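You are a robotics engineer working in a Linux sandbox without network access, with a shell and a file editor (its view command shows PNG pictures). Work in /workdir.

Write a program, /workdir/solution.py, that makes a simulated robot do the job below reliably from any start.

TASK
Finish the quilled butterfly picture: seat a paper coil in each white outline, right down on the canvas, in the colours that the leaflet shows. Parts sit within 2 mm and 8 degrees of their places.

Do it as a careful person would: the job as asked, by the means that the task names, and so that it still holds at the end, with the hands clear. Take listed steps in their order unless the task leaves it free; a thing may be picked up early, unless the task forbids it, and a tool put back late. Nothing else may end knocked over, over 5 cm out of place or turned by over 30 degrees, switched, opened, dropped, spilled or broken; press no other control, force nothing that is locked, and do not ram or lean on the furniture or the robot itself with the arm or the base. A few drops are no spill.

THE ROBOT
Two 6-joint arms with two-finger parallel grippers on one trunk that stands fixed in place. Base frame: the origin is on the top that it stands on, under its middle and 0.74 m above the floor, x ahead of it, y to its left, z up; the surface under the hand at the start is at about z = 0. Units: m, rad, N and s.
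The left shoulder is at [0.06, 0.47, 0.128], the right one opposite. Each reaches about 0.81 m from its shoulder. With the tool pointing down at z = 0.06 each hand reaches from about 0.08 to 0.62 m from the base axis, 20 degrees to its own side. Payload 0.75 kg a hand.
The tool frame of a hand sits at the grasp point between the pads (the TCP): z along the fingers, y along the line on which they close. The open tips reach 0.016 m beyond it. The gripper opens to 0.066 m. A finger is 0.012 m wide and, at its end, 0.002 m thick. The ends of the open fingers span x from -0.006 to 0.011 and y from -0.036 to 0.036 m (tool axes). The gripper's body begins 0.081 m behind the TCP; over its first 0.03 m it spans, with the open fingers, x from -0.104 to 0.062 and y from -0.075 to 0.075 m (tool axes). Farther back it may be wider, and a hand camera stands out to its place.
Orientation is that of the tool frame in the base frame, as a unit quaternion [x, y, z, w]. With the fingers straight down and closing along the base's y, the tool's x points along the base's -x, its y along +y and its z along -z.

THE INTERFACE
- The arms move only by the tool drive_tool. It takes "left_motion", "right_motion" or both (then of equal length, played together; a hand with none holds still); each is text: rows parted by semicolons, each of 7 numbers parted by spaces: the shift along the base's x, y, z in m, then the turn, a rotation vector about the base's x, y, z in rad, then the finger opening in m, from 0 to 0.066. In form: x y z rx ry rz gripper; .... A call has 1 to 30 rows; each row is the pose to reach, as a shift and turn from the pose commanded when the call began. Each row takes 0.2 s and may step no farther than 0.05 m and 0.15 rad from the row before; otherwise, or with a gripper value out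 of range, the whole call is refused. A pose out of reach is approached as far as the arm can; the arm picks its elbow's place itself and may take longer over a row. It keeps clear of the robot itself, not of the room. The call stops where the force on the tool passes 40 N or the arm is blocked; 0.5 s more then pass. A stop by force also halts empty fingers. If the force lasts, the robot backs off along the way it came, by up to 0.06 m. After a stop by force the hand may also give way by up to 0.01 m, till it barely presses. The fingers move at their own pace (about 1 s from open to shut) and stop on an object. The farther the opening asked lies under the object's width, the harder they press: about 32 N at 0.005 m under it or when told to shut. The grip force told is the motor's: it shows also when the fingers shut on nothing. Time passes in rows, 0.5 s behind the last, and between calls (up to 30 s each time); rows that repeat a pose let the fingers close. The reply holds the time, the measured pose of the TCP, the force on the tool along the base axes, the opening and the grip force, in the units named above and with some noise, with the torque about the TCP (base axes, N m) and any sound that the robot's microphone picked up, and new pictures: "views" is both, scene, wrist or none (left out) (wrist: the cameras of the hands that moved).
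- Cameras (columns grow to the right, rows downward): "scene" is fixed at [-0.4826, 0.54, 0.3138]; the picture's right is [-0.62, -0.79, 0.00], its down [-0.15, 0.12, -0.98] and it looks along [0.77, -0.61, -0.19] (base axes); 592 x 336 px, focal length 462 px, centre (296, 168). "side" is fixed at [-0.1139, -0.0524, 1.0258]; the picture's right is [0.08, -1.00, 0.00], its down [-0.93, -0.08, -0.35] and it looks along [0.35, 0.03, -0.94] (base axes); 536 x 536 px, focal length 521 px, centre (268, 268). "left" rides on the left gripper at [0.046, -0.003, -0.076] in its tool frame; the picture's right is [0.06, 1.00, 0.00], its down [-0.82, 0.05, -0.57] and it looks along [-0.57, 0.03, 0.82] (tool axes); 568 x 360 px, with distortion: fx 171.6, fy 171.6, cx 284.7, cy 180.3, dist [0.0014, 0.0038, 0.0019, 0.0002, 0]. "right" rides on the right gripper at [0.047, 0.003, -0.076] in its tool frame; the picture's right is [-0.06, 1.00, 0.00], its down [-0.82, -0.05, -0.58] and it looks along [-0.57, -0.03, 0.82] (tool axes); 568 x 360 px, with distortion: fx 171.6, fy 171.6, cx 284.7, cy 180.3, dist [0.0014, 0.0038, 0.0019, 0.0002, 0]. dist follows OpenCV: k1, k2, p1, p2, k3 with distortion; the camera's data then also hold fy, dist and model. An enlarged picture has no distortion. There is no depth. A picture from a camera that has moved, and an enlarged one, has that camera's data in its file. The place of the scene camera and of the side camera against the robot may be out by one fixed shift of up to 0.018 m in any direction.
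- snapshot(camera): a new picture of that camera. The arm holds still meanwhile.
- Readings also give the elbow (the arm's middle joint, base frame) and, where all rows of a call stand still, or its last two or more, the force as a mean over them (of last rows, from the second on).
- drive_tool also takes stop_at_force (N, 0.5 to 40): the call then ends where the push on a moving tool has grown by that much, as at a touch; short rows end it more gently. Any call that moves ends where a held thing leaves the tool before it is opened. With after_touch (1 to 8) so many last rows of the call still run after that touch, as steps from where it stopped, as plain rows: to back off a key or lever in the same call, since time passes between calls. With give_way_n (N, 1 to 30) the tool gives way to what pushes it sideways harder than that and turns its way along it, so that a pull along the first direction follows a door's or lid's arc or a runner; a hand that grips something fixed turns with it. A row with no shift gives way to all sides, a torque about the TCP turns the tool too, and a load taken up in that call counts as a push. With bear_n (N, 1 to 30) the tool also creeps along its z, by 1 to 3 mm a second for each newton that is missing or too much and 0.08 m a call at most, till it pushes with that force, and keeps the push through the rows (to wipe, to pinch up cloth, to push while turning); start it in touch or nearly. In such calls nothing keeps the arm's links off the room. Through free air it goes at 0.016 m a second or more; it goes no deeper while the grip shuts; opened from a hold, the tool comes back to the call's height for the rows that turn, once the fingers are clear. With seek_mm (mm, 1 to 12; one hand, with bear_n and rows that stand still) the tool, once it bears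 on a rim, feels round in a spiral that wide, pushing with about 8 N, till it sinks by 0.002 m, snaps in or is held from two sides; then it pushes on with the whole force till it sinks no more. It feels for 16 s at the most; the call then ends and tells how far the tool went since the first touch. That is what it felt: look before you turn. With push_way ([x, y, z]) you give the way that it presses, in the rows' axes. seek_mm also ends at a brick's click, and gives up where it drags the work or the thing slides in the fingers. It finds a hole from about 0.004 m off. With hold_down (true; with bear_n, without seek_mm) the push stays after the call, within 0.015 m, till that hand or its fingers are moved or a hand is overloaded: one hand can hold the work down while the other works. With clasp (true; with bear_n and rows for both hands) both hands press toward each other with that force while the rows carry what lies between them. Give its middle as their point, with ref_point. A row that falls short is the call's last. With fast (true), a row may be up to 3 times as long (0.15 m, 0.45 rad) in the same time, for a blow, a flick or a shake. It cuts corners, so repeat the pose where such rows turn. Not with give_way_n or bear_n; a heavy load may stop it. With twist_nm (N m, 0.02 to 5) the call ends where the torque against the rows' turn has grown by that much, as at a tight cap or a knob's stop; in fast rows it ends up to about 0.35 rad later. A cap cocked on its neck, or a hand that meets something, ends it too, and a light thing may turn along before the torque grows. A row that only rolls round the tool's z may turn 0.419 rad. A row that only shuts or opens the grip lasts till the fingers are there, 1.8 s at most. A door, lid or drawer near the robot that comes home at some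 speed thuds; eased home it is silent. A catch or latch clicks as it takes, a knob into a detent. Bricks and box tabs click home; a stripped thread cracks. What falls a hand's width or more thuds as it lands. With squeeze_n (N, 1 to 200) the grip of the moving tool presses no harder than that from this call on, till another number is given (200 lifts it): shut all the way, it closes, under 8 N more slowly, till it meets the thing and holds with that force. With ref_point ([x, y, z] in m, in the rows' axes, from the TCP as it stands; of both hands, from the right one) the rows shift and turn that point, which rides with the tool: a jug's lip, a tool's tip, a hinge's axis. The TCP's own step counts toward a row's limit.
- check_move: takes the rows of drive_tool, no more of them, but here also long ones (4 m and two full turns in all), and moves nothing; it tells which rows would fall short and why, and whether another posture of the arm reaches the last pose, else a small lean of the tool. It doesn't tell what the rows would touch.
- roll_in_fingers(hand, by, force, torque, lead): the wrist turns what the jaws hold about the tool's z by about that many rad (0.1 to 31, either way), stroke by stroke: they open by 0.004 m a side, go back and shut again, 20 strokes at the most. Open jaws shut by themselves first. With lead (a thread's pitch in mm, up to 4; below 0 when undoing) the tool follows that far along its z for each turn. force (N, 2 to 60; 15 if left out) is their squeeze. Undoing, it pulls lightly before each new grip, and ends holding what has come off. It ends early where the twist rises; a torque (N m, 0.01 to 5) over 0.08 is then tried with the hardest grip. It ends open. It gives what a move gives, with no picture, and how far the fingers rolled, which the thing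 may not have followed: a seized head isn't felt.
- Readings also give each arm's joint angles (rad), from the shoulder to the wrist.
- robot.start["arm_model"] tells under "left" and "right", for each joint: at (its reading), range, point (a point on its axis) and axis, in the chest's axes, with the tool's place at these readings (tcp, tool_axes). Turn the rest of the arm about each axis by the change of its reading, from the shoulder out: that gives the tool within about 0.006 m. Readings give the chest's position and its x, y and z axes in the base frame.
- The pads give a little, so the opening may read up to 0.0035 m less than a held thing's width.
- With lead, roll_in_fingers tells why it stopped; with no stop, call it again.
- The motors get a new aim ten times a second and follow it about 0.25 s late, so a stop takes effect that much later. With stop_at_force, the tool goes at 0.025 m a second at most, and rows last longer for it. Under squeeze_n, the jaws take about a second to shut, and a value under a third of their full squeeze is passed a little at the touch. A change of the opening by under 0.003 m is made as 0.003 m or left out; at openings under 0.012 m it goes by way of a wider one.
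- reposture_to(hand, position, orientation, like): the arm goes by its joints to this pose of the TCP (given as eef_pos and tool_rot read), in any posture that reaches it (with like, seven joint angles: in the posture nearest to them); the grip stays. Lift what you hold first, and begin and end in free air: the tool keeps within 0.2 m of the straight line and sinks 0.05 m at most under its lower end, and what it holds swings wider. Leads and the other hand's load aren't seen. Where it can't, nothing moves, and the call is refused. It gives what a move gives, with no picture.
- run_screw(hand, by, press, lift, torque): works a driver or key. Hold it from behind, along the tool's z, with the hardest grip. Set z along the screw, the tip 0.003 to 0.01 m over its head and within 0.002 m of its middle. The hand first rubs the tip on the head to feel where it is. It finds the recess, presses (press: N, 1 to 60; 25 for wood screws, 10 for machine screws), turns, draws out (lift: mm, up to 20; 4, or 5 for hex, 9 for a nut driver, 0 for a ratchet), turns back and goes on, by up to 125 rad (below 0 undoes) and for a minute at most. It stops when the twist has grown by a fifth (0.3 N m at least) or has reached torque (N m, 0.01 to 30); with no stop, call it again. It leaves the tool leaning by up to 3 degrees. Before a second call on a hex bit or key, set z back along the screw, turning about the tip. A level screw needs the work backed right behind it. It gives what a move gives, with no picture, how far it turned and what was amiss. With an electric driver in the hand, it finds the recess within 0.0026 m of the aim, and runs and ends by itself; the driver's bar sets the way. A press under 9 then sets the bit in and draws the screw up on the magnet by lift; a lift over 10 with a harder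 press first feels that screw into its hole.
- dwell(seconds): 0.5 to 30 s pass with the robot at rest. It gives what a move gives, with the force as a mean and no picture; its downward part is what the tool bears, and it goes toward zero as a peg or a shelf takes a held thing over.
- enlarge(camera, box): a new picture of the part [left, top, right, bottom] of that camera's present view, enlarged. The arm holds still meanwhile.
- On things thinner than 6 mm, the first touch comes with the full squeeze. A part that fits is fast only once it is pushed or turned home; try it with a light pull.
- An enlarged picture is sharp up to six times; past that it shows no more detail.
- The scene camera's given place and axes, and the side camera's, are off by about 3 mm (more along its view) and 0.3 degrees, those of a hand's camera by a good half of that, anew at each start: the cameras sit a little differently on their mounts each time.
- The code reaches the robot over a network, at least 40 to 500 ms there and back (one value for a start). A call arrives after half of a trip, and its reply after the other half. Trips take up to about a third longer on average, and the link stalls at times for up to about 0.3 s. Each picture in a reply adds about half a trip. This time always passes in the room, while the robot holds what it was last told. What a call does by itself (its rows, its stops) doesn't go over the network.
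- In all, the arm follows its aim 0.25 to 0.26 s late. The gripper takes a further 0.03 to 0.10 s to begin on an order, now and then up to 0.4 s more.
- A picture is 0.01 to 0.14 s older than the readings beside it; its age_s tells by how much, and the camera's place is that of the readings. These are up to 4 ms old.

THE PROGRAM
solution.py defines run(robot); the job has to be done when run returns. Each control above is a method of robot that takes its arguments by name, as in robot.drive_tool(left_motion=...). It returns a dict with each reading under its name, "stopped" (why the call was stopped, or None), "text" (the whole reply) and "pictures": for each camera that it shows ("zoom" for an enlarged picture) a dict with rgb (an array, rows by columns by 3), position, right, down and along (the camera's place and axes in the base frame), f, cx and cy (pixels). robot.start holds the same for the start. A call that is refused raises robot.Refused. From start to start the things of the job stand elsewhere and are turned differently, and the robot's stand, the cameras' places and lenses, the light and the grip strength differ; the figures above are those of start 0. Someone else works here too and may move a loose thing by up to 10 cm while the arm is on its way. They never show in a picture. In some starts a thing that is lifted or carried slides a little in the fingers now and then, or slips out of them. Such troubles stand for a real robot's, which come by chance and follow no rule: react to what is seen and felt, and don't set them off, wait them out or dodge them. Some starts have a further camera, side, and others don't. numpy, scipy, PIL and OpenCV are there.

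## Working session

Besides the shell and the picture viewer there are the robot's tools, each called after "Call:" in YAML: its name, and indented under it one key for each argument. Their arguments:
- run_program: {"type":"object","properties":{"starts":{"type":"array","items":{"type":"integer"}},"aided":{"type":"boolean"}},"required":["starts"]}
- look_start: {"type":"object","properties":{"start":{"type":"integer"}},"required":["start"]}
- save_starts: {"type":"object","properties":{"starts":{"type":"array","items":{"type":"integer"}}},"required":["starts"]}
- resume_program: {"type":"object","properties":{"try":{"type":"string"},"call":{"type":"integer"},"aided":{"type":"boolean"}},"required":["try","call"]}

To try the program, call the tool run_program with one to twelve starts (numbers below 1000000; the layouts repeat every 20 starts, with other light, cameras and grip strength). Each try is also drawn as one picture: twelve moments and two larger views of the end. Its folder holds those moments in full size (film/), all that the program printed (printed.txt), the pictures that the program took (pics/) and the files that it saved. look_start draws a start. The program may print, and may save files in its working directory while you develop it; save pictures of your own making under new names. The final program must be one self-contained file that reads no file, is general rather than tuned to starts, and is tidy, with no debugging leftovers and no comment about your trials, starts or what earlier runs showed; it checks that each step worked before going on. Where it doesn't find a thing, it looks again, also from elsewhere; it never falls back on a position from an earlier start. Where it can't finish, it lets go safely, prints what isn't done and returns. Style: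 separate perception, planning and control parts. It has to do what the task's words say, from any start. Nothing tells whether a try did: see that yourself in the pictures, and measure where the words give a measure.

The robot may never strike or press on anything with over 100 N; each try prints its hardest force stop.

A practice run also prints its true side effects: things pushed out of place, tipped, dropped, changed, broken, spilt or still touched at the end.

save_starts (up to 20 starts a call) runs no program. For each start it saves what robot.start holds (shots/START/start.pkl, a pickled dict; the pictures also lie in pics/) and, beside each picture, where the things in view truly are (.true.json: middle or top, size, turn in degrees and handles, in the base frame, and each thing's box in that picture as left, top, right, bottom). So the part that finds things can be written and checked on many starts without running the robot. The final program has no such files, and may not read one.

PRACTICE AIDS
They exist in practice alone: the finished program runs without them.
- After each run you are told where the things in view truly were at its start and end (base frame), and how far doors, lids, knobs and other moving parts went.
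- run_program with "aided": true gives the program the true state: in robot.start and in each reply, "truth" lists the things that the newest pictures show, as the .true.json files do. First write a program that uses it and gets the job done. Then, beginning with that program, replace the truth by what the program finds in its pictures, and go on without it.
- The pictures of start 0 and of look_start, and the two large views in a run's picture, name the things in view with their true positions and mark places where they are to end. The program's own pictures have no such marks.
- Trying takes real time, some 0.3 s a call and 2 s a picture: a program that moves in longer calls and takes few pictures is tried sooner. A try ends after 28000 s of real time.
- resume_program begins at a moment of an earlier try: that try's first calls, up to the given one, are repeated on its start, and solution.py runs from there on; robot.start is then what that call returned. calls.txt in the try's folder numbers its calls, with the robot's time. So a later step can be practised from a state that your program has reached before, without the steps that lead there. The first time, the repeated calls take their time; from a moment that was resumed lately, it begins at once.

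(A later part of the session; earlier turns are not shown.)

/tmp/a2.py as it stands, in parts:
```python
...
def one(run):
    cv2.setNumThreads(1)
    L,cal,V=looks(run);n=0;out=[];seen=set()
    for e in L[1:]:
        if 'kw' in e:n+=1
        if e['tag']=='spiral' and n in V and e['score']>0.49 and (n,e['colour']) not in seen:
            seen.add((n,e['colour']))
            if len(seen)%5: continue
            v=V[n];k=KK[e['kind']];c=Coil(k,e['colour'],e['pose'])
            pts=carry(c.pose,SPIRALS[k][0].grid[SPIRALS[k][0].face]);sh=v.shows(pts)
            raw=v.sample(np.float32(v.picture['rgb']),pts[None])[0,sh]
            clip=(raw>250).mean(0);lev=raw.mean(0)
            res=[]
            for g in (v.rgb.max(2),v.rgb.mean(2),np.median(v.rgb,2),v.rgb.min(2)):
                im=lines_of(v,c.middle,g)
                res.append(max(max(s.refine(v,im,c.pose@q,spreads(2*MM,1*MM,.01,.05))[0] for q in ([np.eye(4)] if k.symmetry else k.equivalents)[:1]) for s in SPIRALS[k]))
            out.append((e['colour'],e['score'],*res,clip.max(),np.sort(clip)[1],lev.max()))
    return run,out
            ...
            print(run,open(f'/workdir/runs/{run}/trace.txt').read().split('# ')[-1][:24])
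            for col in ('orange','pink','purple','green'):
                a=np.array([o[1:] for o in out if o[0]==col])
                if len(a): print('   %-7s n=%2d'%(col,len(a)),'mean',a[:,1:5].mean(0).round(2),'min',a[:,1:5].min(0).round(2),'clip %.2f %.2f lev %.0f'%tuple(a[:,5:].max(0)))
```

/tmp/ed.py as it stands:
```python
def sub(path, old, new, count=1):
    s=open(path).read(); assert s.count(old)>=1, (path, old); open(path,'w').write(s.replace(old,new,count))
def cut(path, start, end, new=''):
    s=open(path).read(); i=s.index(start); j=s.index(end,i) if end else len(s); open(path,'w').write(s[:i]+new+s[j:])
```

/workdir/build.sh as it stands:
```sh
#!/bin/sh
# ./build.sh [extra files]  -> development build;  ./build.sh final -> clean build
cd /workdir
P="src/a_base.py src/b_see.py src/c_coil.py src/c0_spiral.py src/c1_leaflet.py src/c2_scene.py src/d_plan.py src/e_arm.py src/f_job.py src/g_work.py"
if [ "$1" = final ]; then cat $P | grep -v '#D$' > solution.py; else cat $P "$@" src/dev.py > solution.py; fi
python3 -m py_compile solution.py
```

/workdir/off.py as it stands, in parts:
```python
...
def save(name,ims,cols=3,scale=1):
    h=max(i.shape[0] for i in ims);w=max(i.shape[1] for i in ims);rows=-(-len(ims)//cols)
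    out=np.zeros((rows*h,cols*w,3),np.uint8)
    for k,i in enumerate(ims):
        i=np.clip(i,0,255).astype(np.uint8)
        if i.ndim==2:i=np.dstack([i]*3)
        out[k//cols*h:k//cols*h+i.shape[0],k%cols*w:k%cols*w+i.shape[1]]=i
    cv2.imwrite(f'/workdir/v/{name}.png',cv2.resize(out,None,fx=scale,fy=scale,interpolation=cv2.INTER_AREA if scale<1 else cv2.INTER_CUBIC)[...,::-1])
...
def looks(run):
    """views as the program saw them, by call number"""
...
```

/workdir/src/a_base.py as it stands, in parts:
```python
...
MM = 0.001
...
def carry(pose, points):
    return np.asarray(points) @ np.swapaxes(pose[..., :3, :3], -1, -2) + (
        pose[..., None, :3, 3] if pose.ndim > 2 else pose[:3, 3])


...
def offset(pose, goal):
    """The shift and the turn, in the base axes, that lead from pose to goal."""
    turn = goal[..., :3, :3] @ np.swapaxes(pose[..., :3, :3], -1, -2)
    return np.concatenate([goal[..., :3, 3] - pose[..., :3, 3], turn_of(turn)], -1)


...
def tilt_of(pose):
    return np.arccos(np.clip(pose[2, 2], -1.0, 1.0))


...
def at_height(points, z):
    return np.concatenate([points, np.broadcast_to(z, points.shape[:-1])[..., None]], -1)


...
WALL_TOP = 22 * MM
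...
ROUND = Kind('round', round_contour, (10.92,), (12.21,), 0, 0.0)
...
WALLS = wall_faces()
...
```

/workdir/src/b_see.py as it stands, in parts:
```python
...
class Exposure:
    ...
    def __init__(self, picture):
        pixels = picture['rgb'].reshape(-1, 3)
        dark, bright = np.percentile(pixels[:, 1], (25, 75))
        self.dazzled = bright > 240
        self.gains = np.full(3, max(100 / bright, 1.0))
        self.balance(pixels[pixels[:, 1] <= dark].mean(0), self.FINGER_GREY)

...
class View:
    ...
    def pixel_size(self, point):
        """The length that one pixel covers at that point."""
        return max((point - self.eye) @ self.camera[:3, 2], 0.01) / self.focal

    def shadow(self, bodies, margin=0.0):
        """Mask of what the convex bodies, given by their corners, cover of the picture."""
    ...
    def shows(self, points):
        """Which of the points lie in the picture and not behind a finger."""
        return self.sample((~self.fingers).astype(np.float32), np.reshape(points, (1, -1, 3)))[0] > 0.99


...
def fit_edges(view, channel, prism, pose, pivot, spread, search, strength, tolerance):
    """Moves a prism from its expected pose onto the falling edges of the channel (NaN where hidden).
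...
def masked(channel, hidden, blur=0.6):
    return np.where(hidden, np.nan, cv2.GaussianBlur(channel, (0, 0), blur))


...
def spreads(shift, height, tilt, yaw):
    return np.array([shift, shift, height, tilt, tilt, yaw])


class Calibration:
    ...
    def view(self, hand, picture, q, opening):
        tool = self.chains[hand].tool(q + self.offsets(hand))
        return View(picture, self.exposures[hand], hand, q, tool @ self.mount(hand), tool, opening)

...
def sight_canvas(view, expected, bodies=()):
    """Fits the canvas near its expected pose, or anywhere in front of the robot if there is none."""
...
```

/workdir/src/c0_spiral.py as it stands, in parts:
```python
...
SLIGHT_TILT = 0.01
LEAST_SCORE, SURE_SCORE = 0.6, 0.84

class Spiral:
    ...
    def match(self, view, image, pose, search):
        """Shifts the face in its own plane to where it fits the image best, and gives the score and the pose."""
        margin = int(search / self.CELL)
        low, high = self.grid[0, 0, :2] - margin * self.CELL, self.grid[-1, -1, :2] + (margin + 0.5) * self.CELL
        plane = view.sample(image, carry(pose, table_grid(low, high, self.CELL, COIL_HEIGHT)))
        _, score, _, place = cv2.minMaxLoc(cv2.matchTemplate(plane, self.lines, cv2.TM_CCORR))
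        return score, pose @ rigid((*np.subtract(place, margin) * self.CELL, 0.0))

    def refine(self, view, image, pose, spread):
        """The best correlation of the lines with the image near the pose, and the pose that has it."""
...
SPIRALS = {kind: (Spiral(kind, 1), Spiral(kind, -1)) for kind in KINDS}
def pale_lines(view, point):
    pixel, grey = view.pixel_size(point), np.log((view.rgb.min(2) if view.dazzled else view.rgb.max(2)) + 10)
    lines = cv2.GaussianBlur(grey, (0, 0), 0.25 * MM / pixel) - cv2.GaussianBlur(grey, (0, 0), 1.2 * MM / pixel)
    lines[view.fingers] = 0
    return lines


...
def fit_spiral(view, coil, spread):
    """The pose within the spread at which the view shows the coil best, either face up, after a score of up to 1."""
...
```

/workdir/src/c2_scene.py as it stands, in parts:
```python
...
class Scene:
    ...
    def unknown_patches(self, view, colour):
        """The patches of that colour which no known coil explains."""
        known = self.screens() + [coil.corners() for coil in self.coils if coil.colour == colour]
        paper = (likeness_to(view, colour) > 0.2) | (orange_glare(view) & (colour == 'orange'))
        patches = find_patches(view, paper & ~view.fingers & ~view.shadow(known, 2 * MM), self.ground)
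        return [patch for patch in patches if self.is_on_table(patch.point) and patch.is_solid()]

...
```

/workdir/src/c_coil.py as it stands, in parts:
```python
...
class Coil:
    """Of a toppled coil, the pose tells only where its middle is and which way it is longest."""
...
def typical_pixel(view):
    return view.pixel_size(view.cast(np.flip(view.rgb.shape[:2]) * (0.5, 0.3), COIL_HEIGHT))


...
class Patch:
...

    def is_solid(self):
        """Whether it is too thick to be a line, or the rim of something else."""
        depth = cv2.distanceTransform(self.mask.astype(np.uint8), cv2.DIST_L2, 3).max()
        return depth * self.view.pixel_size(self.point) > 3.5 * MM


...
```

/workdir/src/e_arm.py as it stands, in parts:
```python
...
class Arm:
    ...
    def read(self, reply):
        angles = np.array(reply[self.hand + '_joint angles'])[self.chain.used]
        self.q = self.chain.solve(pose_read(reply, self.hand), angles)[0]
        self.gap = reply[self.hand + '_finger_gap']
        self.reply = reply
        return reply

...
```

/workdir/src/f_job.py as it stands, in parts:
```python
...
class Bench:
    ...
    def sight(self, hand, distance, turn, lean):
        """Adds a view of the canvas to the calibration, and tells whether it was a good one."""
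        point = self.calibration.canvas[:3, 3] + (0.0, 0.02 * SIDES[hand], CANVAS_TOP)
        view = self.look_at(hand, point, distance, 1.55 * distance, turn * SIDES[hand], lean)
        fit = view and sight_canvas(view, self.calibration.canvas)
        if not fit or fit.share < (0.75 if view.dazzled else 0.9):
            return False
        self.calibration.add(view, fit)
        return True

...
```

```bash
cd /workdir && python3 - <<'E'
s=open('/tmp/a2.py').read()
s=s.replace("for g in (v.rgb.max(2),v.rgb.mean(2),np.median(v.rgb,2),v.rgb.min(2)):","poses=[]\n            for g in (v.rgb.max(2),v.rgb.mean(2),np.exp(np.log(v.rgb+10).mean(2))-10,v.rgb.min(2)):")
s=s.replace("res.append(max(max(s.refine(v,im,c.pose@q,spreads(2*MM,1*MM,.01,.05))[0] for q in ([np.eye(4)] if k.symmetry else k.equivalents)[:1]) for s in SPIRALS[k]))",
"sc,po=max((s.refine(v,im,s.match(v,im,c.pose@q,1.5*MM)[1],spreads(2*MM,2*MM,.01,.05 if k.symmetry else 1.0)) for q in k.equivalents for s in SPIRALS[k]),key=lambda m:m[0]);res.append(sc);poses.append(carry(po,k.face))")
s=s.replace("clip.max(),np.sort(clip)[1],lev.max()))","clip.max(),np.sort(clip)[1],lev.max(),*((poses[2]-poses[0])*1e3)))")
s=s.replace("if len(seen)%5: continue","if len(seen)%4 and not (e['colour']=='yellow' and len(seen)%2): continue")
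s=s.replace("('orange','pink'","('yellow','orange','pink'").replace("tuple(a[:,5:].max(0)))","tuple(a[:,5:8].max(0)),'dz %.2f'%a[:,10].mean(),'dmax',np.abs(a[:,8:]).max(0).round(1))")
open('/tmp/a2.py','w').write(s)
E
export OMP_NUM_THREADS=1 OPENBLAS_NUM_THREADS=1; time timeout 560 python3 -u /tmp/a2.py $(ls runs | grep -E '^(049|048)_' | grep -v start71)
```

```text
048_start500006 s s s s x s | 62 r0 4.5 
   yellow  n= 7 mean [0.61 0.73 0.77 0.82] min [0.42 0.6  0.66 0.76] clip 0.54 0.40 lev 235 dz -0.71 dmax [0.2 0.9 2.7]
   orange  n= 6 mean [0.88 0.91 0.93 0.93] min [0.86 0.89 0.91 0.92] clip 0.00 0.00 lev 120 dz -0.02 dmax [0.  0.  0.1]
   pink    n= 6 mean [0.66 0.79 0.8  0.84] min [0.35 0.61 0.62 0.73] clip 0.51 0.27 lev 238 dz 0.40 dmax [0.2 0.4 1.1]
   purple  n=10 mean [0.78 0.84 0.84 0.87] min [0.63 0.76 0.77 0.82] clip 0.31 0.23 lev 213 dz 0.13 dmax [0.1 0.1 0.4]
   green   n= 5 mean [0.9  0.9  0.9  0.89] min [0.85 0.84 0.83 0.81] clip 0.25 0.06 lev 160 dz 0.06 dmax [0.  0.  0.2]
048_start620026 | 47 r0 -1.3 | 67 p1 0.3
   yellow  n= 6 mean [0.87 0.9  0.92 0.93] min [0.85 0.88 0.9  0.91] clip 0.00 0.00 lev 159 dz 0.08 dmax [0.2 0.2 0.4]
   orange  n= 3 mean [0.88 0.92 0.93 0.94] min [0.85 0.89 0.92 0.93] clip 0.17 0.00 lev 189 dz -0.00 dmax [0. 0. 0.]
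   pink    n= 7 mean [0.9  0.91 0.91 0.92] min [0.85 0.87 0.87 0.89] clip 0.07 0.00 lev 163 dz -0.03 dmax [0.  0.1 0.2]
   purple  n= 8 mean [0.9  0.91 0.91 0.91] min [0.82 0.84 0.84 0.85] clip 0.00 0.00 lev 116 dz -0.00 dmax [0.  0.1 0.2]
   green   n= 4 mean [0.92 0.92 0.92 0.91] min [0.89 0.89 0.89 0.86] clip 0.00 0.00 lev 77 dz 0.08 dmax [0.  0.  0.2]
049_start2263 FAULT left bright2 s s x
   yellow  n= 5 mean [0.73 0.83 0.89 0.93] min [0.63 0.77 0.86 0.92] clip 0.37 0.26 lev 217 dz -0.12 dmax [0.1 0.1 0.2]
   orange  n= 5 mean [0.88 0.92 0.93 0.93] min [0.85 0.9  0.91 0.91] clip 0.03 0.00 lev 162 dz -0.01 dmax [0.1 0.1 0.1]
   pink    n= 7 mean [0.82 0.85 0.86 0.86] min [0.76 0.77 0.77 0.75] clip 0.30 0.18 lev 196 dz 0.01 dmax [0.1 0.  0.2]
   purple  n= 5 mean [0.88 0.9  0.9  0.89] min [0.82 0.88 0.89 0.89] clip 0.17 0.09 lev 159 dz 0.01 dmax [0. 0. 0.]
   green   n= 3 mean [0.87 0.87 0.87 0.87] min [0.83 0.83 0.83 0.81] clip 0.00 0.00 lev 70 dz -0.02 dmax [0. 0. 0.]
049_start610004 FAULT right bright3 s s 
   yellow  n= 7 mean [0.86 0.9  0.93 0.95] min [0.82 0.87 0.9  0.93] clip 0.00 0.00 lev 154 dz -0.02 dmax [0.1 0.1 0.2]
   orange  n= 5 mean [0.66 0.89 0.92 0.93] min [0.47 0.84 0.88 0.89] clip 0.87 0.37 lev 250 dz 0.19 dmax [0.1 0.  0.4]
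   pink    n= 8 mean [0.8  0.9  0.9  0.92] min [0.54 0.83 0.84 0.88] clip 0.68 0.37 lev 236 dz 0.16 dmax [0.1 0.1 0.7]
   purple  n= 4 mean [0.87 0.89 0.9  0.9 ] min [0.76 0.84 0.84 0.85] clip 0.43 0.25 lev 205 dz -0.00 dmax [0.1 0.1 0.2]
   green   n= 3 mean [0.83 0.87 0.87 0.87] min [0.8  0.83 0.83 0.82] clip 0.31 0.11 lev 186 dz -0.04 dmax [0.  0.1 0.1]
049_start62 FAULT left blue | 49 r0 
   yellow  n= 6 mean [0.84 0.88 0.91 0.94] min [0.77 0.83 0.88 0.91] clip 0.00 0.00 lev 141 dz -0.01 dmax [0.2 0.1 0.3]
   orange  n= 4 mean [0.89 0.92 0.93 0.94] min [0.87 0.9  0.92 0.94] clip 0.00 0.00 lev 159 dz -0.03 dmax [0.  0.1 0.1]
   pink    n= 6 mean [0.9  0.91 0.91 0.91] min [0.86 0.87 0.87 0.87] clip 0.01 0.00 lev 131 dz 0.01 dmax [0. 0. 0.]
   purple  n= 7 mean [0.89 0.9  0.91 0.91] min [0.85 0.87 0.87 0.89] clip 0.19 0.00 lev 147 dz 0.01 dmax [0. 0. 0.]
   green   n= 3 mean [0.89 0.9  0.9  0.9 ] min [0.88 0.88 0.88 0.87] clip 0.00 0.00 lev 96 dz -0.03 dmax [0.  0.1 0.1]
049_start620020 FAULT right green | 49 r
   yellow  n= 8 mean [0.82 0.86 0.89 0.92] min [0.77 0.83 0.87 0.91] clip 0.00 0.00 lev 139 dz -0.01 dmax [0.1 0.1 0.2]
   orange  n= 6 mean [0.89 0.91 0.92 0.92] min [0.83 0.88 0.87 0.8 ] clip 0.00 0.00 lev 130 dz 0.02 dmax [0.  0.1 0.1]
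   pink    n= 6 mean [0.88 0.9  0.9  0.91] min [0.83 0.85 0.86 0.86] clip 0.01 0.00 lev 112 dz 0.01 dmax [0.  0.1 0.1]
   purple  n= 7 mean [0.91 0.91 0.91 0.91] min [0.88 0.88 0.88 0.88] clip 0.00 0.00 lev 112 dz 0.00 dmax [0. 0. 0.]
   green   n= 5 mean [0.89 0.9  0.9  0.9 ] min [0.86 0.87 0.86 0.86] clip 0.00 0.00 lev 86 dz -0.02 dmax [0.  0.1 0.1]
049_start68 FAULT right blur | 51 r0
   yellow  n= 8 mean [0.81 0.85 0.9  0.92] min [0.77 0.83 0.87 0.91] clip 0.00 0.00 lev 174 dz 0.40 dmax [0.6 2.2 3.4]
   orange  n= 3 mean [0.73 0.76 0.78 0.79] min [0.68 0.71 0.73 0.74] clip 0.00 0.00 lev 133 dz 0.04 dmax [0.1 0.  0.2]
   pink    n= 7 mean [0.89 0.9  0.91 0.91] min [0.86 0.88 0.88 0.88] clip 0.00 0.00 lev 149 dz 0.04 dmax [0.1 0.1 0.1]
   purple  n= 5 mean [0.9  0.9  0.9  0.88] min [0.87 0.85 0.85 0.82] clip 0.00 0.00 lev 73 dz 0.03 dmax [0.  0.1 0.2]
   green   n= 4 mean [0.83 0.85 0.86 0.88] min [0.81 0.83 0.83 0.85] clip 0.00 0.00 lev 85 dz 0.03 dmax [0.  0.  0.1]
049_start69 FAULT right bright1.6 | 
   yellow  n= 5 mean [0.87 0.9  0.92 0.92] min [0.83 0.87 0.89 0.89] clip 0.21 0.08 lev 188 dz -0.01 dmax [0.  0.  0.1]
   orange  n=17 mean [0.73 0.85 0.87 0.89] min [0.51 0.7  0.73 0.75] clip 0.73 0.00 lev 247 dz 0.09 dmax [0.1 0.1 0.4]
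   pink    n= 8 mean [0.87 0.89 0.89 0.9 ] min [0.84 0.85 0.85 0.85] clip 0.35 0.05 lev 208 dz -0.04 dmax [0.1 0.1 0.1]
   purple  n= 9 mean [0.85 0.86 0.86 0.87] min [0.74 0.77 0.78 0.79] clip 0.31 0.13 lev 188 dz 0.04 dmax [0.1 0.  0.1]
   green   n= 9 mean [0.89 0.9  0.9  0.89] min [0.83 0.85 0.85 0.83] clip 0.17 0.00 lev 163 dz -0.01 dmax [0.1 0.1 0.2]
049_start73 FAULT right bright2 s s 
   yellow  n= 7 mean [0.85 0.89 0.92 0.93] min [0.8  0.85 0.89 0.91] clip 0.09 0.00 lev 190 dz 0.93 dmax [1.2 1.2 3.3]
   orange  n= 6 mean [0.78 0.89 0.92 0.93] min [0.72 0.87 0.9  0.92] clip 0.64 0.17 lev 239 dz 0.04 dmax [0.  0.  0.1]
   pink    n= 8 mean [0.87 0.89 0.89 0.9 ] min [0.78 0.82 0.83 0.84] clip 0.41 0.22 lev 208 dz 0.02 dmax [0.  0.  0.1]
   purple  n= 5 mean [0.91 0.92 0.92 0.91] min [0.9  0.91 0.91 0.9 ] clip 0.00 0.00 lev 121 dz -0.02 dmax [0. 0. 0.]
   green   n= 5 mean [0.88 0.9  0.9  0.91] min [0.85 0.87 0.87 0.86] clip 0.26 0.12 lev 166 dz -0.03 dmax [0.  0.1 0.1]
049_start731140 FAULT right dark | 49 r0
   yellow  n= 6 mean [0.87 0.9  0.93 0.94] min [0.84 0.87 0.91 0.91] clip 0.02 0.00 lev 179 dz 0.03 dmax [0.  0.3 0.4]
   orange  n= 4 mean [0.88 0.91 0.92 0.9 ] min [0.85 0.89 0.89 0.8 ] clip 0.00 0.00 lev 167 dz 0.08 dmax [0.1 0.1 0.3]
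   pink    n= 7 mean [0.88 0.89 0.9  0.9 ] min [0.79 0.81 0.82 0.84] clip 0.00 0.00 lev 151 dz -0.02 dmax [0.  0.1 0.1]
   purple  n= 5 mean [0.91 0.92 0.92 0.92] min [0.89 0.9  0.9  0.9 ] clip 0.00 0.00 lev 106 dz -0.00 dmax [0. 0. 0.]
   green   n= 5 mean [0.91 0.92 0.92 0.92] min [0.87 0.87 0.87 0.86] clip 0.00 0.00 lev 71 dz -0.03 dmax [0.  0.1 0.1]
049_start731157 FAULT right blue | 47 r0
   yellow  n= 5 mean [0.87 0.9  0.92 0.92] min [0.83 0.87 0.89 0.89] clip 0.00 0.00 lev 182 dz 0.03 dmax [0.  0.  0.1]
   orange  n= 4 mean [0.84 0.87 0.89 0.91] min [0.82 0.86 0.88 0.9 ] clip 0.00 0.00 lev 116 dz -0.04 dmax [0.  0.  0.1]
   pink    n= 5 mean [0.9  0.91 0.91 0.91] min [0.87 0.88 0.88 0.88] clip 0.17 0.00 lev 167 dz 0.00 dmax [0. 0. 0.]
   purple  n= 6 mean [0.88 0.89 0.9  0.9 ] min [0.77 0.81 0.82 0.84] clip 0.27 0.00 lev 193 dz 0.05 dmax [0.1 0.1 0.1]
   green   n= 5 mean [0.91 0.91 0.92 0.92] min [0.89 0.88 0.87 0.86] clip 0.00 0.00 lev 160 dz 0.01 dmax [0.  0.  0.1]
049_start75 FAULT left grain | 49 r0
   yellow  n= 5 mean [0.87 0.9  0.92 0.93] min [0.83 0.88 0.9  0.87] clip 0.05 0.00 lev 169 dz -0.06 dmax [0.1 0.  0.1]
   orange  n= 5 mean [0.9  0.93 0.94 0.94] min [0.86 0.9  0.92 0.93] clip 0.01 0.00 lev 162 dz 0.02 dmax [0.  0.1 0.1]
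   pink    n= 8 mean [0.88 0.9  0.9  0.91] min [0.82 0.84 0.84 0.85] clip 0.06 0.00 lev 156 dz -0.01 dmax [0. 0. 0.]
   purple  n= 6 mean [0.91 0.92 0.92 0.92] min [0.89 0.89 0.89 0.87] clip 0.00 0.00 lev 118 dz 0.02 dmax [0.  0.  0.1]
   green   n= 3 mean [0.89 0.91 0.91 0.91] min [0.88 0.88 0.88 0.87] clip 0.00 0.00 lev 94 dz -0.02 dmax [0.  0.1 0.1]
049_start78 FAULT left orange | 62 r
   yellow  n= 6 mean [0.85 0.89 0.91 0.93] min [0.82 0.87 0.9  0.92] clip 0.24 0.00 lev 170 dz 1.41 dmax [1.1 1.2 3.3]
   orange  n= 4 mean [0.89 0.91 0.92 0.92] min [0.86 0.89 0.91 0.91] clip 0.00 0.00 lev 115 dz -0.02 dmax [0. 0. 0.]
   pink    n= 7 mean [0.9  0.91 0.91 0.9 ] min [0.82 0.8  0.8  0.76] clip 0.11 0.00 lev 158 dz 0.01 dmax [0.1 0.1 0.2]
   purple  n= 5 mean [0.89 0.9  0.89 0.88] min [0.86 0.86 0.86 0.81] clip 0.00 0.00 lev 80 dz 0.06 dmax [0.  0.  0.1]
   green   n= 5 mean [0.91 0.92 0.92 0.91] min [0.89 0.89 0.89 0.88] clip 0.00 0.00 lev 74 dz -0.04 dmax [0.  0.  0.1]
real	2m6.785s
user	4m1.007s
sys	0m1.443s
```

```bash
cd /workdir && cat > /tmp/a3.py <<'E'
exec(open('/workdir/off.py').read())
def ncall(): return 0
def note(*a,**k): pass
STAT=[]
cv2.setNumThreads(1)
def mk(f):
    def pale(view,point):
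        pixel=view.pixel_size(point);grey=f(view)
        l=cv2.GaussianBlur(grey,(0,0),0.25*MM/pixel)-cv2.GaussianBlur(grey,(0,0),1.2*MM/pixel);l[view.fingers]=0;return l
    return pale
A=mk(lambda v:np.log(v.rgb.max(2)+10));B=mk(lambda v:np.log(v.rgb+10).mean(2))
for run in sys.argv[1:]:
    L,cal,V=looks(run);n=0;print(run)
    for e in L[1:]:
        if 'kw' in e:n+=1
        if e['tag']=='spiral' and e['kind']=='round' and n in V:
            r=[]
            for pale_lines in (A,B):
                s,p=fit_spiral(V[n],Coil(ROUND,'yellow',e['before']),e['spread']);r.append('%.2f %s tilt %.1f'%(s,(p[:3,3]*1e3).round(1),57.3*tilt_of(p)))
            print('  ',n,'before',(e['before'][:3,3]*1e3).round(1),'|',' | '.join(r))
E
export OMP_NUM_THREADS=1 OPENBLAS_NUM_THREADS=1; time timeout 560 python3 -u /tmp/a3.py 049_start78 049_start73 049_start68 048_start500006
```

```text
049_start78
   64 before [423.  269.5  -0.3] | 0.85 [420.1 268.2  -0.7] tilt 0.5 | 0.92 [420.1 268.2  -0.7] tilt 0.6
   66 before [420.1 268.2  -0.7] | 0.86 [421.4 268.8   0.2] tilt 0.5 | 0.91 [421.5 268.8   0.2] tilt 0.5
   70 before [421.4 268.8   0.2] | 0.84 [421.5 267.1  -0.5] tilt 0.0 | 0.90 [421.5 267.1  -0.6] tilt 0.1
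   73 before [354.2 114.6  47.5] | 0.82 [354.2 114.7  47.7] tilt 0.3 | 0.90 [354.2 114.7  47.6] tilt 0.2
   73 before [354.2 114.6  47.5] | 0.82 [354.2 114.7  47.7] tilt 0.3 | 0.90 [354.2 114.7  47.6] tilt 0.2
   75 before [354.3 113.7  31.8] | 0.82 [354.3 113.3  30.9] tilt 0.2 | 0.90 [354.3 113.2  30.8] tilt 0.0
   75 before [354.3 113.7  31.8] | 0.82 [354.3 113.3  30.9] tilt 0.2 | 0.90 [354.3 113.2  30.8] tilt 0.0
   78 before [353.2 113.1  15.6] | 0.81 [353.2 112.6  14.8] tilt 0.2 | 0.90 [353.2 112.7  14.9] tilt 0.2
   78 before [353.2 113.1  15.6] | 0.81 [353.1 112.6  14.8] tilt 0.2 | 0.90 [353.2 112.7  14.9] tilt 0.1
   81 before [353.8 113.5  16.4] | 0.86 [353.8 113.8  16.7] tilt 0.3 | 0.93 [353.8 113.8  16.7] tilt 0.3
   308 before [354.1 113.1  16.2] | 0.89 [354.2 113.8  16.7] tilt 0.3 | 0.93 [354.2 113.8  16.7] tilt 0.3
049_start73
   86 before [358.6 300.6   0.2] | 0.89 [358.5 300.5   1.1] tilt 0.2 | 0.94 [358.5 300.4   1.2] tilt 0.3
   88 before [358.5 300.5   1.1] | 0.87 [358.5 300.8   1. ] tilt 0.2 | 0.93 [358.4 300.8   1. ] tilt 0.3
   92 before [358.5 300.8   1. ] | 0.84 [358.4 301.4   1. ] tilt 0.8 | 0.91 [358.5 301.3   0.8] tilt 0.7
   92 before [358.5 300.8   1. ] | 0.84 [358.4 301.4   1. ] tilt 0.9 | 0.91 [358.5 301.4   0.8] tilt 0.8
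   95 before [355.3 110.6  48.2] | 0.80 [355.4 110.6  48.2] tilt 0.3 | 0.89 [355.4 110.5  48.1] tilt 0.2
   95 before [355.3 110.6  48.2] | 0.80 [355.4 110.6  48.2] tilt 0.3 | 0.89 [355.4 110.5  48.1] tilt 0.2
   97 before [355.7 109.6  33.4] | 0.81 [355.7 109.2  32.6] tilt 0.3 | 0.89 [355.8 109.1  32.5] tilt 0.3
   97 before [355.7 109.6  33.4] | 0.81 [355.7 109.1  32.6] tilt 0.3 | 0.89 [355.8 109.   32.5] tilt 0.3
   100 before [354.3 110.1  16.1] | 0.80 [354.3 109.6  15.3] tilt 0.3 | 0.89 [354.4 109.6  15.4] tilt 0.5
   100 before [354.3 110.1  16.1] | 0.80 [354.3 109.6  15.3] tilt 0.4 | 0.89 [354.4 109.6  15.4] tilt 0.5
   103 before [354.6 110.3  17. ] | 0.85 [354.5 110.9  17.5] tilt 0.6 | 0.93 [354.5 110.9  17.6] tilt 0.4
   400 before [354.8 110.8  16.9] | 0.84 [354.6 111.4  17.4] tilt 0.4 | 0.92 [354.6 111.6  17.6] tilt 0.4
049_start68
   54 before [365.9 115.1   0.3] | 0.89 [366.6 116.7   0.7] tilt 0.2 | 0.94 [366.6 116.7   0.8] tilt 0.2
   56 before [366.6 116.7   0.7] | 0.85 [366.4 116.5   0.9] tilt 0.2 | 0.92 [366.5 116.4   0.8] tilt 0.1
   60 before [366.4 116.5   0.9] | 0.78 [366.4 117.4   0.7] tilt 0.1 | 0.87 [366.5 117.3   0.6] tilt 0.1
   60 before [366.4 116.5   0.9] | 0.78 [366.4 117.4   0.7] tilt 0.1 | 0.87 [366.5 117.3   0.6] tilt 0.1
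   63 before [351.7 -40.3  49. ] | 0.79 [351.6 -40.3  49. ] tilt 0.1 | 0.88 [351.7 -40.3  49. ] tilt 0.1
   63 before [351.7 -40.3  49. ] | 0.79 [351.6 -40.3  49. ] tilt 0.1 | 0.88 [351.7 -40.3  49. ] tilt 0.1
   65 before [350.9 -39.8  30.7] | 0.77 [350.3 -39.3  31.7] tilt 0.7 | 0.88 [350.4 -39.4  31.7] tilt 0.5
   65 before [350.9 -39.8  30.7] | 0.77 [350.3 -39.3  31.8] tilt 0.8 | 0.88 [350.4 -39.4  31.7] tilt 0.5
   68 before [352.7 -41.9  20.1] | 0.77 [352.1 -41.5  21. ] tilt 0.6 | 0.88 [352.2 -41.6  21. ] tilt 0.4
   68 before [352.7 -41.9  20.1] | 0.77 [352.1 -41.5  21. ] tilt 0.6 | 0.88 [352.2 -41.6  21. ] tilt 0.4
   71 before [352.6 -40.5  48. ] | 0.79 [352.1 -40.3  48.9] tilt 0.1 | 0.88 [352.1 -40.3  48.9] tilt 0.2
   71 before [352.6 -40.5  48. ] | 0.79 [352.1 -40.3  48.9] tilt 0.1 | 0.88 [352.2 -40.3  48.8] tilt 0.3
   73 before [352.6 -41.9  33.8] | 0.78 [352.  -41.4  34.9] tilt 0.3 | 0.88 [352.1 -41.4  34.9] tilt 0.2
   73 before [352.6 -41.9  33.8] | 0.78 [352.  -41.3  34.9] tilt 0.3 | 0.88 [352.1 -41.4  34.8] tilt 0.2
   76 before [353.3 -41.   16.8] | 0.77 [352.7 -40.6  17.6] tilt 0.5 | 0.88 [352.7 -40.7  17.6] tilt 0.3
   76 before [353.3 -41.   16.8] | 0.77 [352.6 -40.6  17.7] tilt 0.5 | 0.88 [352.7 -40.7  17.6] tilt 0.3
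   79 before [352.1 -41.2  17. ] | 0.86 [352.5 -41.1  16.8] tilt 0.5 | 0.93 [352.5 -41.1  16.9] tilt 0.3
   292 before [352.5 -41.2  17. ] | 0.89 [352.6 -41.4  16.4] tilt 0.2 | 0.95 [352.8 -41.2  16.8] tilt 0.2
048_start500006
   65 before [191.3 272.6   0.4] | 0.70 [193.  274.6   1.2] tilt 0.4 | 0.85 [193.1 274.6   1.2] tilt 0.2
   67 before [193.1 274.6   1.2] | 0.72 [192.  274.    1.1] tilt 0.2 | 0.84 [192. 274.   1.] tilt 0.2
   71 before [192.1 274.    1. ] | 0.79 [192.5 274.2   0.6] tilt 0.6 | 0.86 [192.5 274.3   0.5] tilt 0.3
   74 before [357.2 112.5  48.7] | 0.42 [357.  112.5  48.6] tilt 0.8 | 0.66 [357.2 112.7  48.9] tilt 0.2
   74 before [357.2 112.5  48.7] | 0.42 [356.9 112.5  48.5] tilt 1.1 | 0.66 [357.2 112.7  48.9] tilt 0.2
   76 before [356.5 112.8  32.5] | 0.41 [356.4 112.7  32.4] tilt 0.3 | 0.65 [356.4 112.9  32.6] tilt 0.2
   76 before [356.5 112.8  32.5] | 0.41 [356.3 112.7  32.3] tilt 0.5 | 0.65 [356.4 112.9  32.6] tilt 0.2
   79 before [356.4 111.4  18.9] | 0.48 [356.3 112.   19.5] tilt 3.5 | 0.68 [356.7 109.8  17.7] tilt 7.0
   79 before [356.4 111.4  18.9] | 0.50 [356.2 110.1  19.5] tilt 9.9 | 0.72 [356.5 109.9  19.7] tilt 10.8
   82 before [355.9 110.4  48.5] | 0.57 [355.9 110.6  48.4] tilt 0.7 | 0.73 [355.9 110.5  48.4] tilt 0.7
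   82 before [355.9 110.4  48.5] | 0.57 [355.9 110.9  48.5] tilt 1.5 | 0.73 [356.  110.6  48.5] tilt 1.1
   84 before [354.1 108.3  33.3] | 0.57 [354.  108.6  33.2] tilt 0.7 | 0.74 [354.  108.4  33.3] tilt 0.3
   84 before [354.1 108.3  33.3] | 0.57 [353.9 108.8  33.3] tilt 1.5 | 0.74 [354.  108.5  33.4] tilt 0.4
   87 before [356.2 110.9  17.1] | 0.53 [356.1 111.2  17.2] tilt 0.6 | 0.74 [356.2 111.1  17.4] tilt 0.2
   87 before [356.2 110.9  17.1] | 0.53 [356.  111.4  17.3] tilt 1.4 | 0.74 [356.1 111.1  17.4] tilt 0.2
   90 before [356.  110.5  16.4] | 0.69 [356.2 110.7  16.9] tilt 0.2 | 0.84 [356.2 110.6  16.9] tilt 0.1
   396 before [358.2 108.5  16.6] | 0.88 [358.2 108.1  17. ] tilt 0.4 | 0.93 [358.2 108.1  17.1] tilt 0.3
real	0m40.124s
user	0m39.315s
sys	0m0.531s
```

```bash
cd /workdir && mkdir -p old/v5 && cp -r src old/v5/ && python3 - <<'E'
exec(open('/tmp/ed.py').read())
sub('src/c0_spiral.py',"""    pixel, grey = view.pixel_size(point), np.log((view.rgb.min(2) if view.dazzled else view.rgb.max(2)) + 10)
""","""    pixel, levels = view.pixel_size(point), np.log(view.rgb + 10)
    grey = levels.min(2) if view.dazzled else levels.mean(2)
""")
sub('src/c0_spiral.py',"LEAST_SCORE, SURE_SCORE = 0.6, 0.84","LEAST_SCORE, SURE_SCORE = 0.6, 0.86")
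sub('src/b_see.py',"bright > 240","bright > 228")
sub('src/c_coil.py','''    def is_solid(self):
        """Whether it is too thick to be a line, or the rim of something else."""
        depth = cv2.distanceTransform(self.mask.astype(np.uint8), cv2.DIST_L2, 3).max()
        return depth * self.view.pixel_size(self.point) > 3.5 * MM
''','''    def is_coil_sized(self):
        """Whether it is too thick to be a line or the rim of something else, and too small to be the table."""
        pixel = self.view.pixel_size(self.point)
        depth = cv2.distanceTransform(self.mask.astype(np.uint8), cv2.DIST_L2, 3).max()
        return depth * pixel > 3.5 * MM and self.mask.sum() * pixel ** 2 < 2500 * MM ** 2
''')
sub('src/c2_scene.py',"patch.is_solid()","patch.is_coil_sized()")
E
cat > /tmp/a1.py <<'E'
exec(open('/workdir/off.py').read())
def ncall(): return 0
def note(*a,**k): pass
STAT=[]
L,cal,V=looks('049_start71')
ns=[n for n in V if V[n].hand=='left'][:6];print(ns,[n for n in V])
save('a',[V[n].picture['rgb'] for n in ns],3,0.7)
E
python3 /tmp/a1.py; cat runs/049_start71/trace.txt | tail -30
```

```text
[33, 35, 37, 39, 41, 43] [4, 6, 8, 10, 12, 14, 16, 18, 20, 22, 24, 26, 28, 30, 33, 35, 37, 39, 41, 43, 45, 47, 49, 51, 53, 55]
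Not done: the left arm could not be calibrated (Unfinished).
# Traceback (most recent call last):
#   File "solution.py", line 2221, in run
#     job.run()
#     ~~~~~~~^^
#   File "solution.py", line 2196, in run
#     self.bench.prepare()
#     ~~~~~~~~~~~~~~~~~~^^
#   File "solution.py", line 1772, in prepare
#     self.calibrate(hand)
#     ~~~~~~~~~~~~~~^^^^^^
#   File "solution.py", line 1758, in calibrate
#     raise Unfinished('the %s arm could not be calibrated' % hand)
# <run_path>.Unfinished: the left arm could not be calibrated
# 

Not done: a round outline has no coil.
Not done: a petal outline has no coil.
Not done: a petal outline has no coil.
Not done: a petal outline has no coil.
Not done: a petal outline has no coil.
Not done: a petal outline has no coil.
Not done: a petal outline has no coil.
Not done: a wing outline has no coil.
Not done: a wing outline has no coil.
Not done: a leaf outline has no coil.
Not done: a leaf outline has no coil.
# FAULT left bright3 || 56 calls
```

View /workdir/v/a.png

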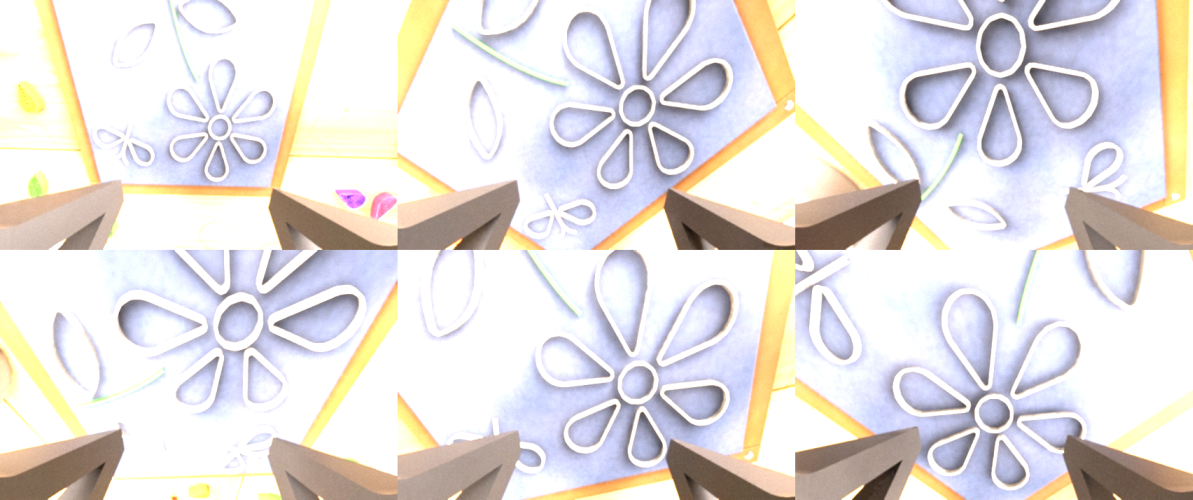

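```bash
cd /workdir && cat > /tmp/a4.py <<'E'
exec(open('/workdir/off.py').read())
def ncall(): return 0
def note(*a,**k): pass
STAT=[]
old=fit_canvas
def washed(view,thr):
    size=int(3*MM/typical_pixel(view))+2
    return cv2.morphologyEx((view.picture['rgb'].min(2)>thr).astype(np.uint8),cv2.MORPH_OPEN,np.ones((size,size),np.uint8))>0
def mkfit(thr):
  def f(view, pose, spread, search, bodies=(), least=40):
    channel = masked(view.rgb.min(2), view.fingers | view.shadow(bodies, 0.8 * MM) | washed(view,thr))
    walls = carry(pose, at_height(WALLS.points, WALL_TOP))
    shown = view.shows(walls)
    if shown.sum() < least: return None
    pivot = walls[shown].mean(0)
    fit = fit_edges(view, channel, WALLS, pose, pivot, spread, search, 10.0, 0.3 * MM)
    return fit if fit.matched >= least and fit.share > 0.55 else None
  return f
for run in sys.argv[1:]:
    L,cal,V=looks(run);print(run)
    for n,v in V.items():
        if v.dazzled and n<60 and v.width<.5:
            out=[]
            for fit_canvas in (old,mkfit(245),mkfit(235)):
                f=sight_canvas(v,v.canvas);out.append(f and '%d %.2f %s'%(f.visible,f.share,(offset(v.canvas,f.pose)*U).round(1)))
            print(n,*out,sep=' | ')
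E
export OMP_NUM_THREADS=1 OPENBLAS_NUM_THREADS=1; time timeout 560 python3 -u /tmp/a4.py 049_start71 048_start500006 049_start610004
```

```text
049_start71
33 | 571 0.64 [-6.3  2.7  7.2  1.   3.7  2.4] | 183 0.80 [-5.5  2.5  7.6 -0.7  3.   2.2] | 174 0.76 [-8.   3.1 11.5 -4.3  0.8  1.3]
35 | 540 0.69 [-3.5  2.   7.   0.1  3.3  3.1] | 376 0.76 [-3.5  2.   7.3 -0.1  3.5  3.2] | 341 0.80 [-3.5  1.9  7.4 -0.   3.6  3.2]
37 | 405 0.62 [-2.2  4.2  5.5  0.7  3.   3.3] | 335 0.70 [-2.2  4.2  5.6  0.7  3.1  3.3] | 318 0.72 [-2.2  4.2  5.6  0.7  3.1  3.3]
39 | None | 151 0.77 [ 0.7  2.5  3.8 -0.1  2.   3.7] | 126 0.78 [0.9 2.4 3.4 0.1 1.7 3.7]
41 | 418 0.67 [-1.5  1.1  6.5 -0.2  2.9  3. ] | 311 0.70 [-1.5  1.1  6.9 -0.5  2.9  3. ] | 264 0.75 [-1.5  1.1  6.8 -0.6  2.7  2.9]
43 | 439 0.65 [1.3 1.8 6.1 0.5 3.4 3.3] | 355 0.71 [1.4 1.7 6.2 0.3 3.5 3.4] | 332 0.73 [1.4 1.7 6.3 0.3 3.5 3.4]
45 | 573 0.64 [-5.8  2.9  6.6  1.1  3.5  2.5] | 209 0.77 [-5.1  2.8  6.6 -0.5  2.9  2.3] | 187 0.73 [-8.   2.7 14.4 -2.9  5.2  2.5]
47 | 540 0.63 [-3.6  2.3  6.6  0.3  3.1  3.2] | 314 0.71 [-3.7  2.2  7.4 -0.2  3.3  3.2] | 296 0.72 [-3.9  2.2  8.2 -1.3  2.9  2.9]
49 | 408 0.57 [-1.8  4.1  5.1  0.4  3.   3.4] | 322 0.68 [-1.8  4.1  5.2  0.4  3.1  3.4] | 291 0.69 [-1.8  4.1  5.2  0.5  3.1  3.4]
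51 | None | 167 0.60 [ 2.3  1.   0.7 -1.5 -0.6  4.5] | 129 0.57 [ 2.1  1.4 -0.  -0.3  0.   4.2]
53 | 416 0.68 [-1.7  1.   6.9 -0.6  3.   2.9] | 363 0.66 [-1.6  1.   7.  -0.9  2.7  2.8] | 329 0.70 [-1.6  1.   7.2 -1.1  2.7  2.8]
55 | 441 0.60 [1.4 1.4 6.2 0.6 3.3 3.5] | 307 0.68 [1.4 1.4 6.5 0.3 3.5 3.5] | 270 0.72 [1.4 1.5 6.5 0.3 3.6 3.5]
048_start500006
31 | 588 0.93 [25.4 14.4 -4.4  4.2 -4.5 -0.9] | 588 0.93 [25.4 14.4 -4.4  4.2 -4.5 -0.9] | 572 0.95 [25.3 14.3 -4.3  4.2 -4.5 -0.9]
33 | 558 0.93 [ 0.5 -4.5  0.4 -0.2 -0.6 -0.2] | 554 0.94 [ 0.5 -4.5  0.4 -0.2 -0.6 -0.2] | 545 0.94 [ 0.5 -4.5  0.4 -0.2 -0.6 -0.2]
35 | 416 0.85 [ 0.8 -2.4  0.3  0.1 -0.3  0. ] | 369 0.95 [ 0.8 -2.4  0.3  0.1 -0.3  0. ] | 356 0.97 [ 0.8 -2.3  0.3  0.1 -0.3  0. ]
37 | 530 0.72 [-0.3  1.  -0.6  0.2 -0.6 -0. ] | 403 0.76 [-0.3  1.  -0.6  0.2 -0.6 -0. ] | 364 0.81 [-0.3  1.  -0.6  0.2 -0.6 -0. ]
39 | 507 0.87 [-1.2  0.2 -0.5  0.2 -0.2 -0.3] | 450 0.87 [-1.2  0.2 -0.5  0.2 -0.1 -0.3] | 436 0.87 [-1.2  0.2 -0.5  0.2 -0.2 -0.3]
41 | 445 0.98 [-0.9  0.5 -0.  -0.4 -0.2 -0.4] | 424 0.98 [-0.9  0.5  0.  -0.4 -0.2 -0.4] | 424 0.98 [-0.9  0.5  0.  -0.4 -0.2 -0.4]
43 | 589 0.99 [ 0.7 -0.1 -1.1  0.1  0.2  0.2] | 589 0.99 [ 0.7 -0.1 -1.1  0.1  0.2  0.2] | 589 0.99 [ 0.7 -0.1 -1.1  0.1  0.2  0.2]
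55 | None | None | None
59 | None | None | None
049_start610004
31 | 551 0.91 [-20.6  18.9  -0.5   2.6   3.4  -2.4] | 543 0.91 [-20.7  18.9  -0.4   2.6   3.5  -2.4] | 551 0.88 [-20.6  18.9  -0.5   2.5   3.5  -2.4]
33 | 529 0.96 [-3.1 -0.2 -0.2 -0.3 -0.3 -0.2] | 526 0.95 [-3.1 -0.2 -0.2 -0.3 -0.4 -0.2] | 525 0.95 [-3.1 -0.2 -0.1 -0.4 -0.4 -0.2]
35 | 405 0.96 [-1.1  2.6  0.3 -0.1  0.1 -0. ] | 400 0.95 [-1.1  2.6  0.3 -0.1  0.2 -0. ] | 400 0.95 [-1.1  2.6  0.3 -0.1  0.2 -0. ]
37 | 549 0.94 [ 0.1  1.7  0.5  0.1 -0.3  0.2] | 545 0.94 [ 0.1  1.7  0.5  0.1 -0.3  0.2] | 542 0.94 [ 0.1  1.7  0.5  0.1 -0.3  0.2]
39 | 486 0.89 [-0.2  0.1 -0.4  0.2  0.   0.2] | 401 0.88 [-0.3  0.1 -0.3  0.2  0.   0.2] | 384 0.88 [-0.3  0.1 -0.3  0.2  0.   0.2]
41 | 405 0.93 [-0.1 -0.2  0.2  0.3  0.   0.2] | 405 0.93 [-0.1 -0.2  0.2  0.3  0.   0.2] | 405 0.93 [-0.1 -0.2  0.2  0.3  0.   0.2]
real	0m9.575s
user	0m8.875s
sys	0m0.590s
```

```bash
cd /workdir && python3 - <<'E'
exec(open('/tmp/ed.py').read())
sub('src/f_job.py',"(0.75 if view.dazzled else 0.9)","(0.6 if view.dazzled else 0.9)")
E
./build.sh inj_cam.py
```

```text
(no output)
```

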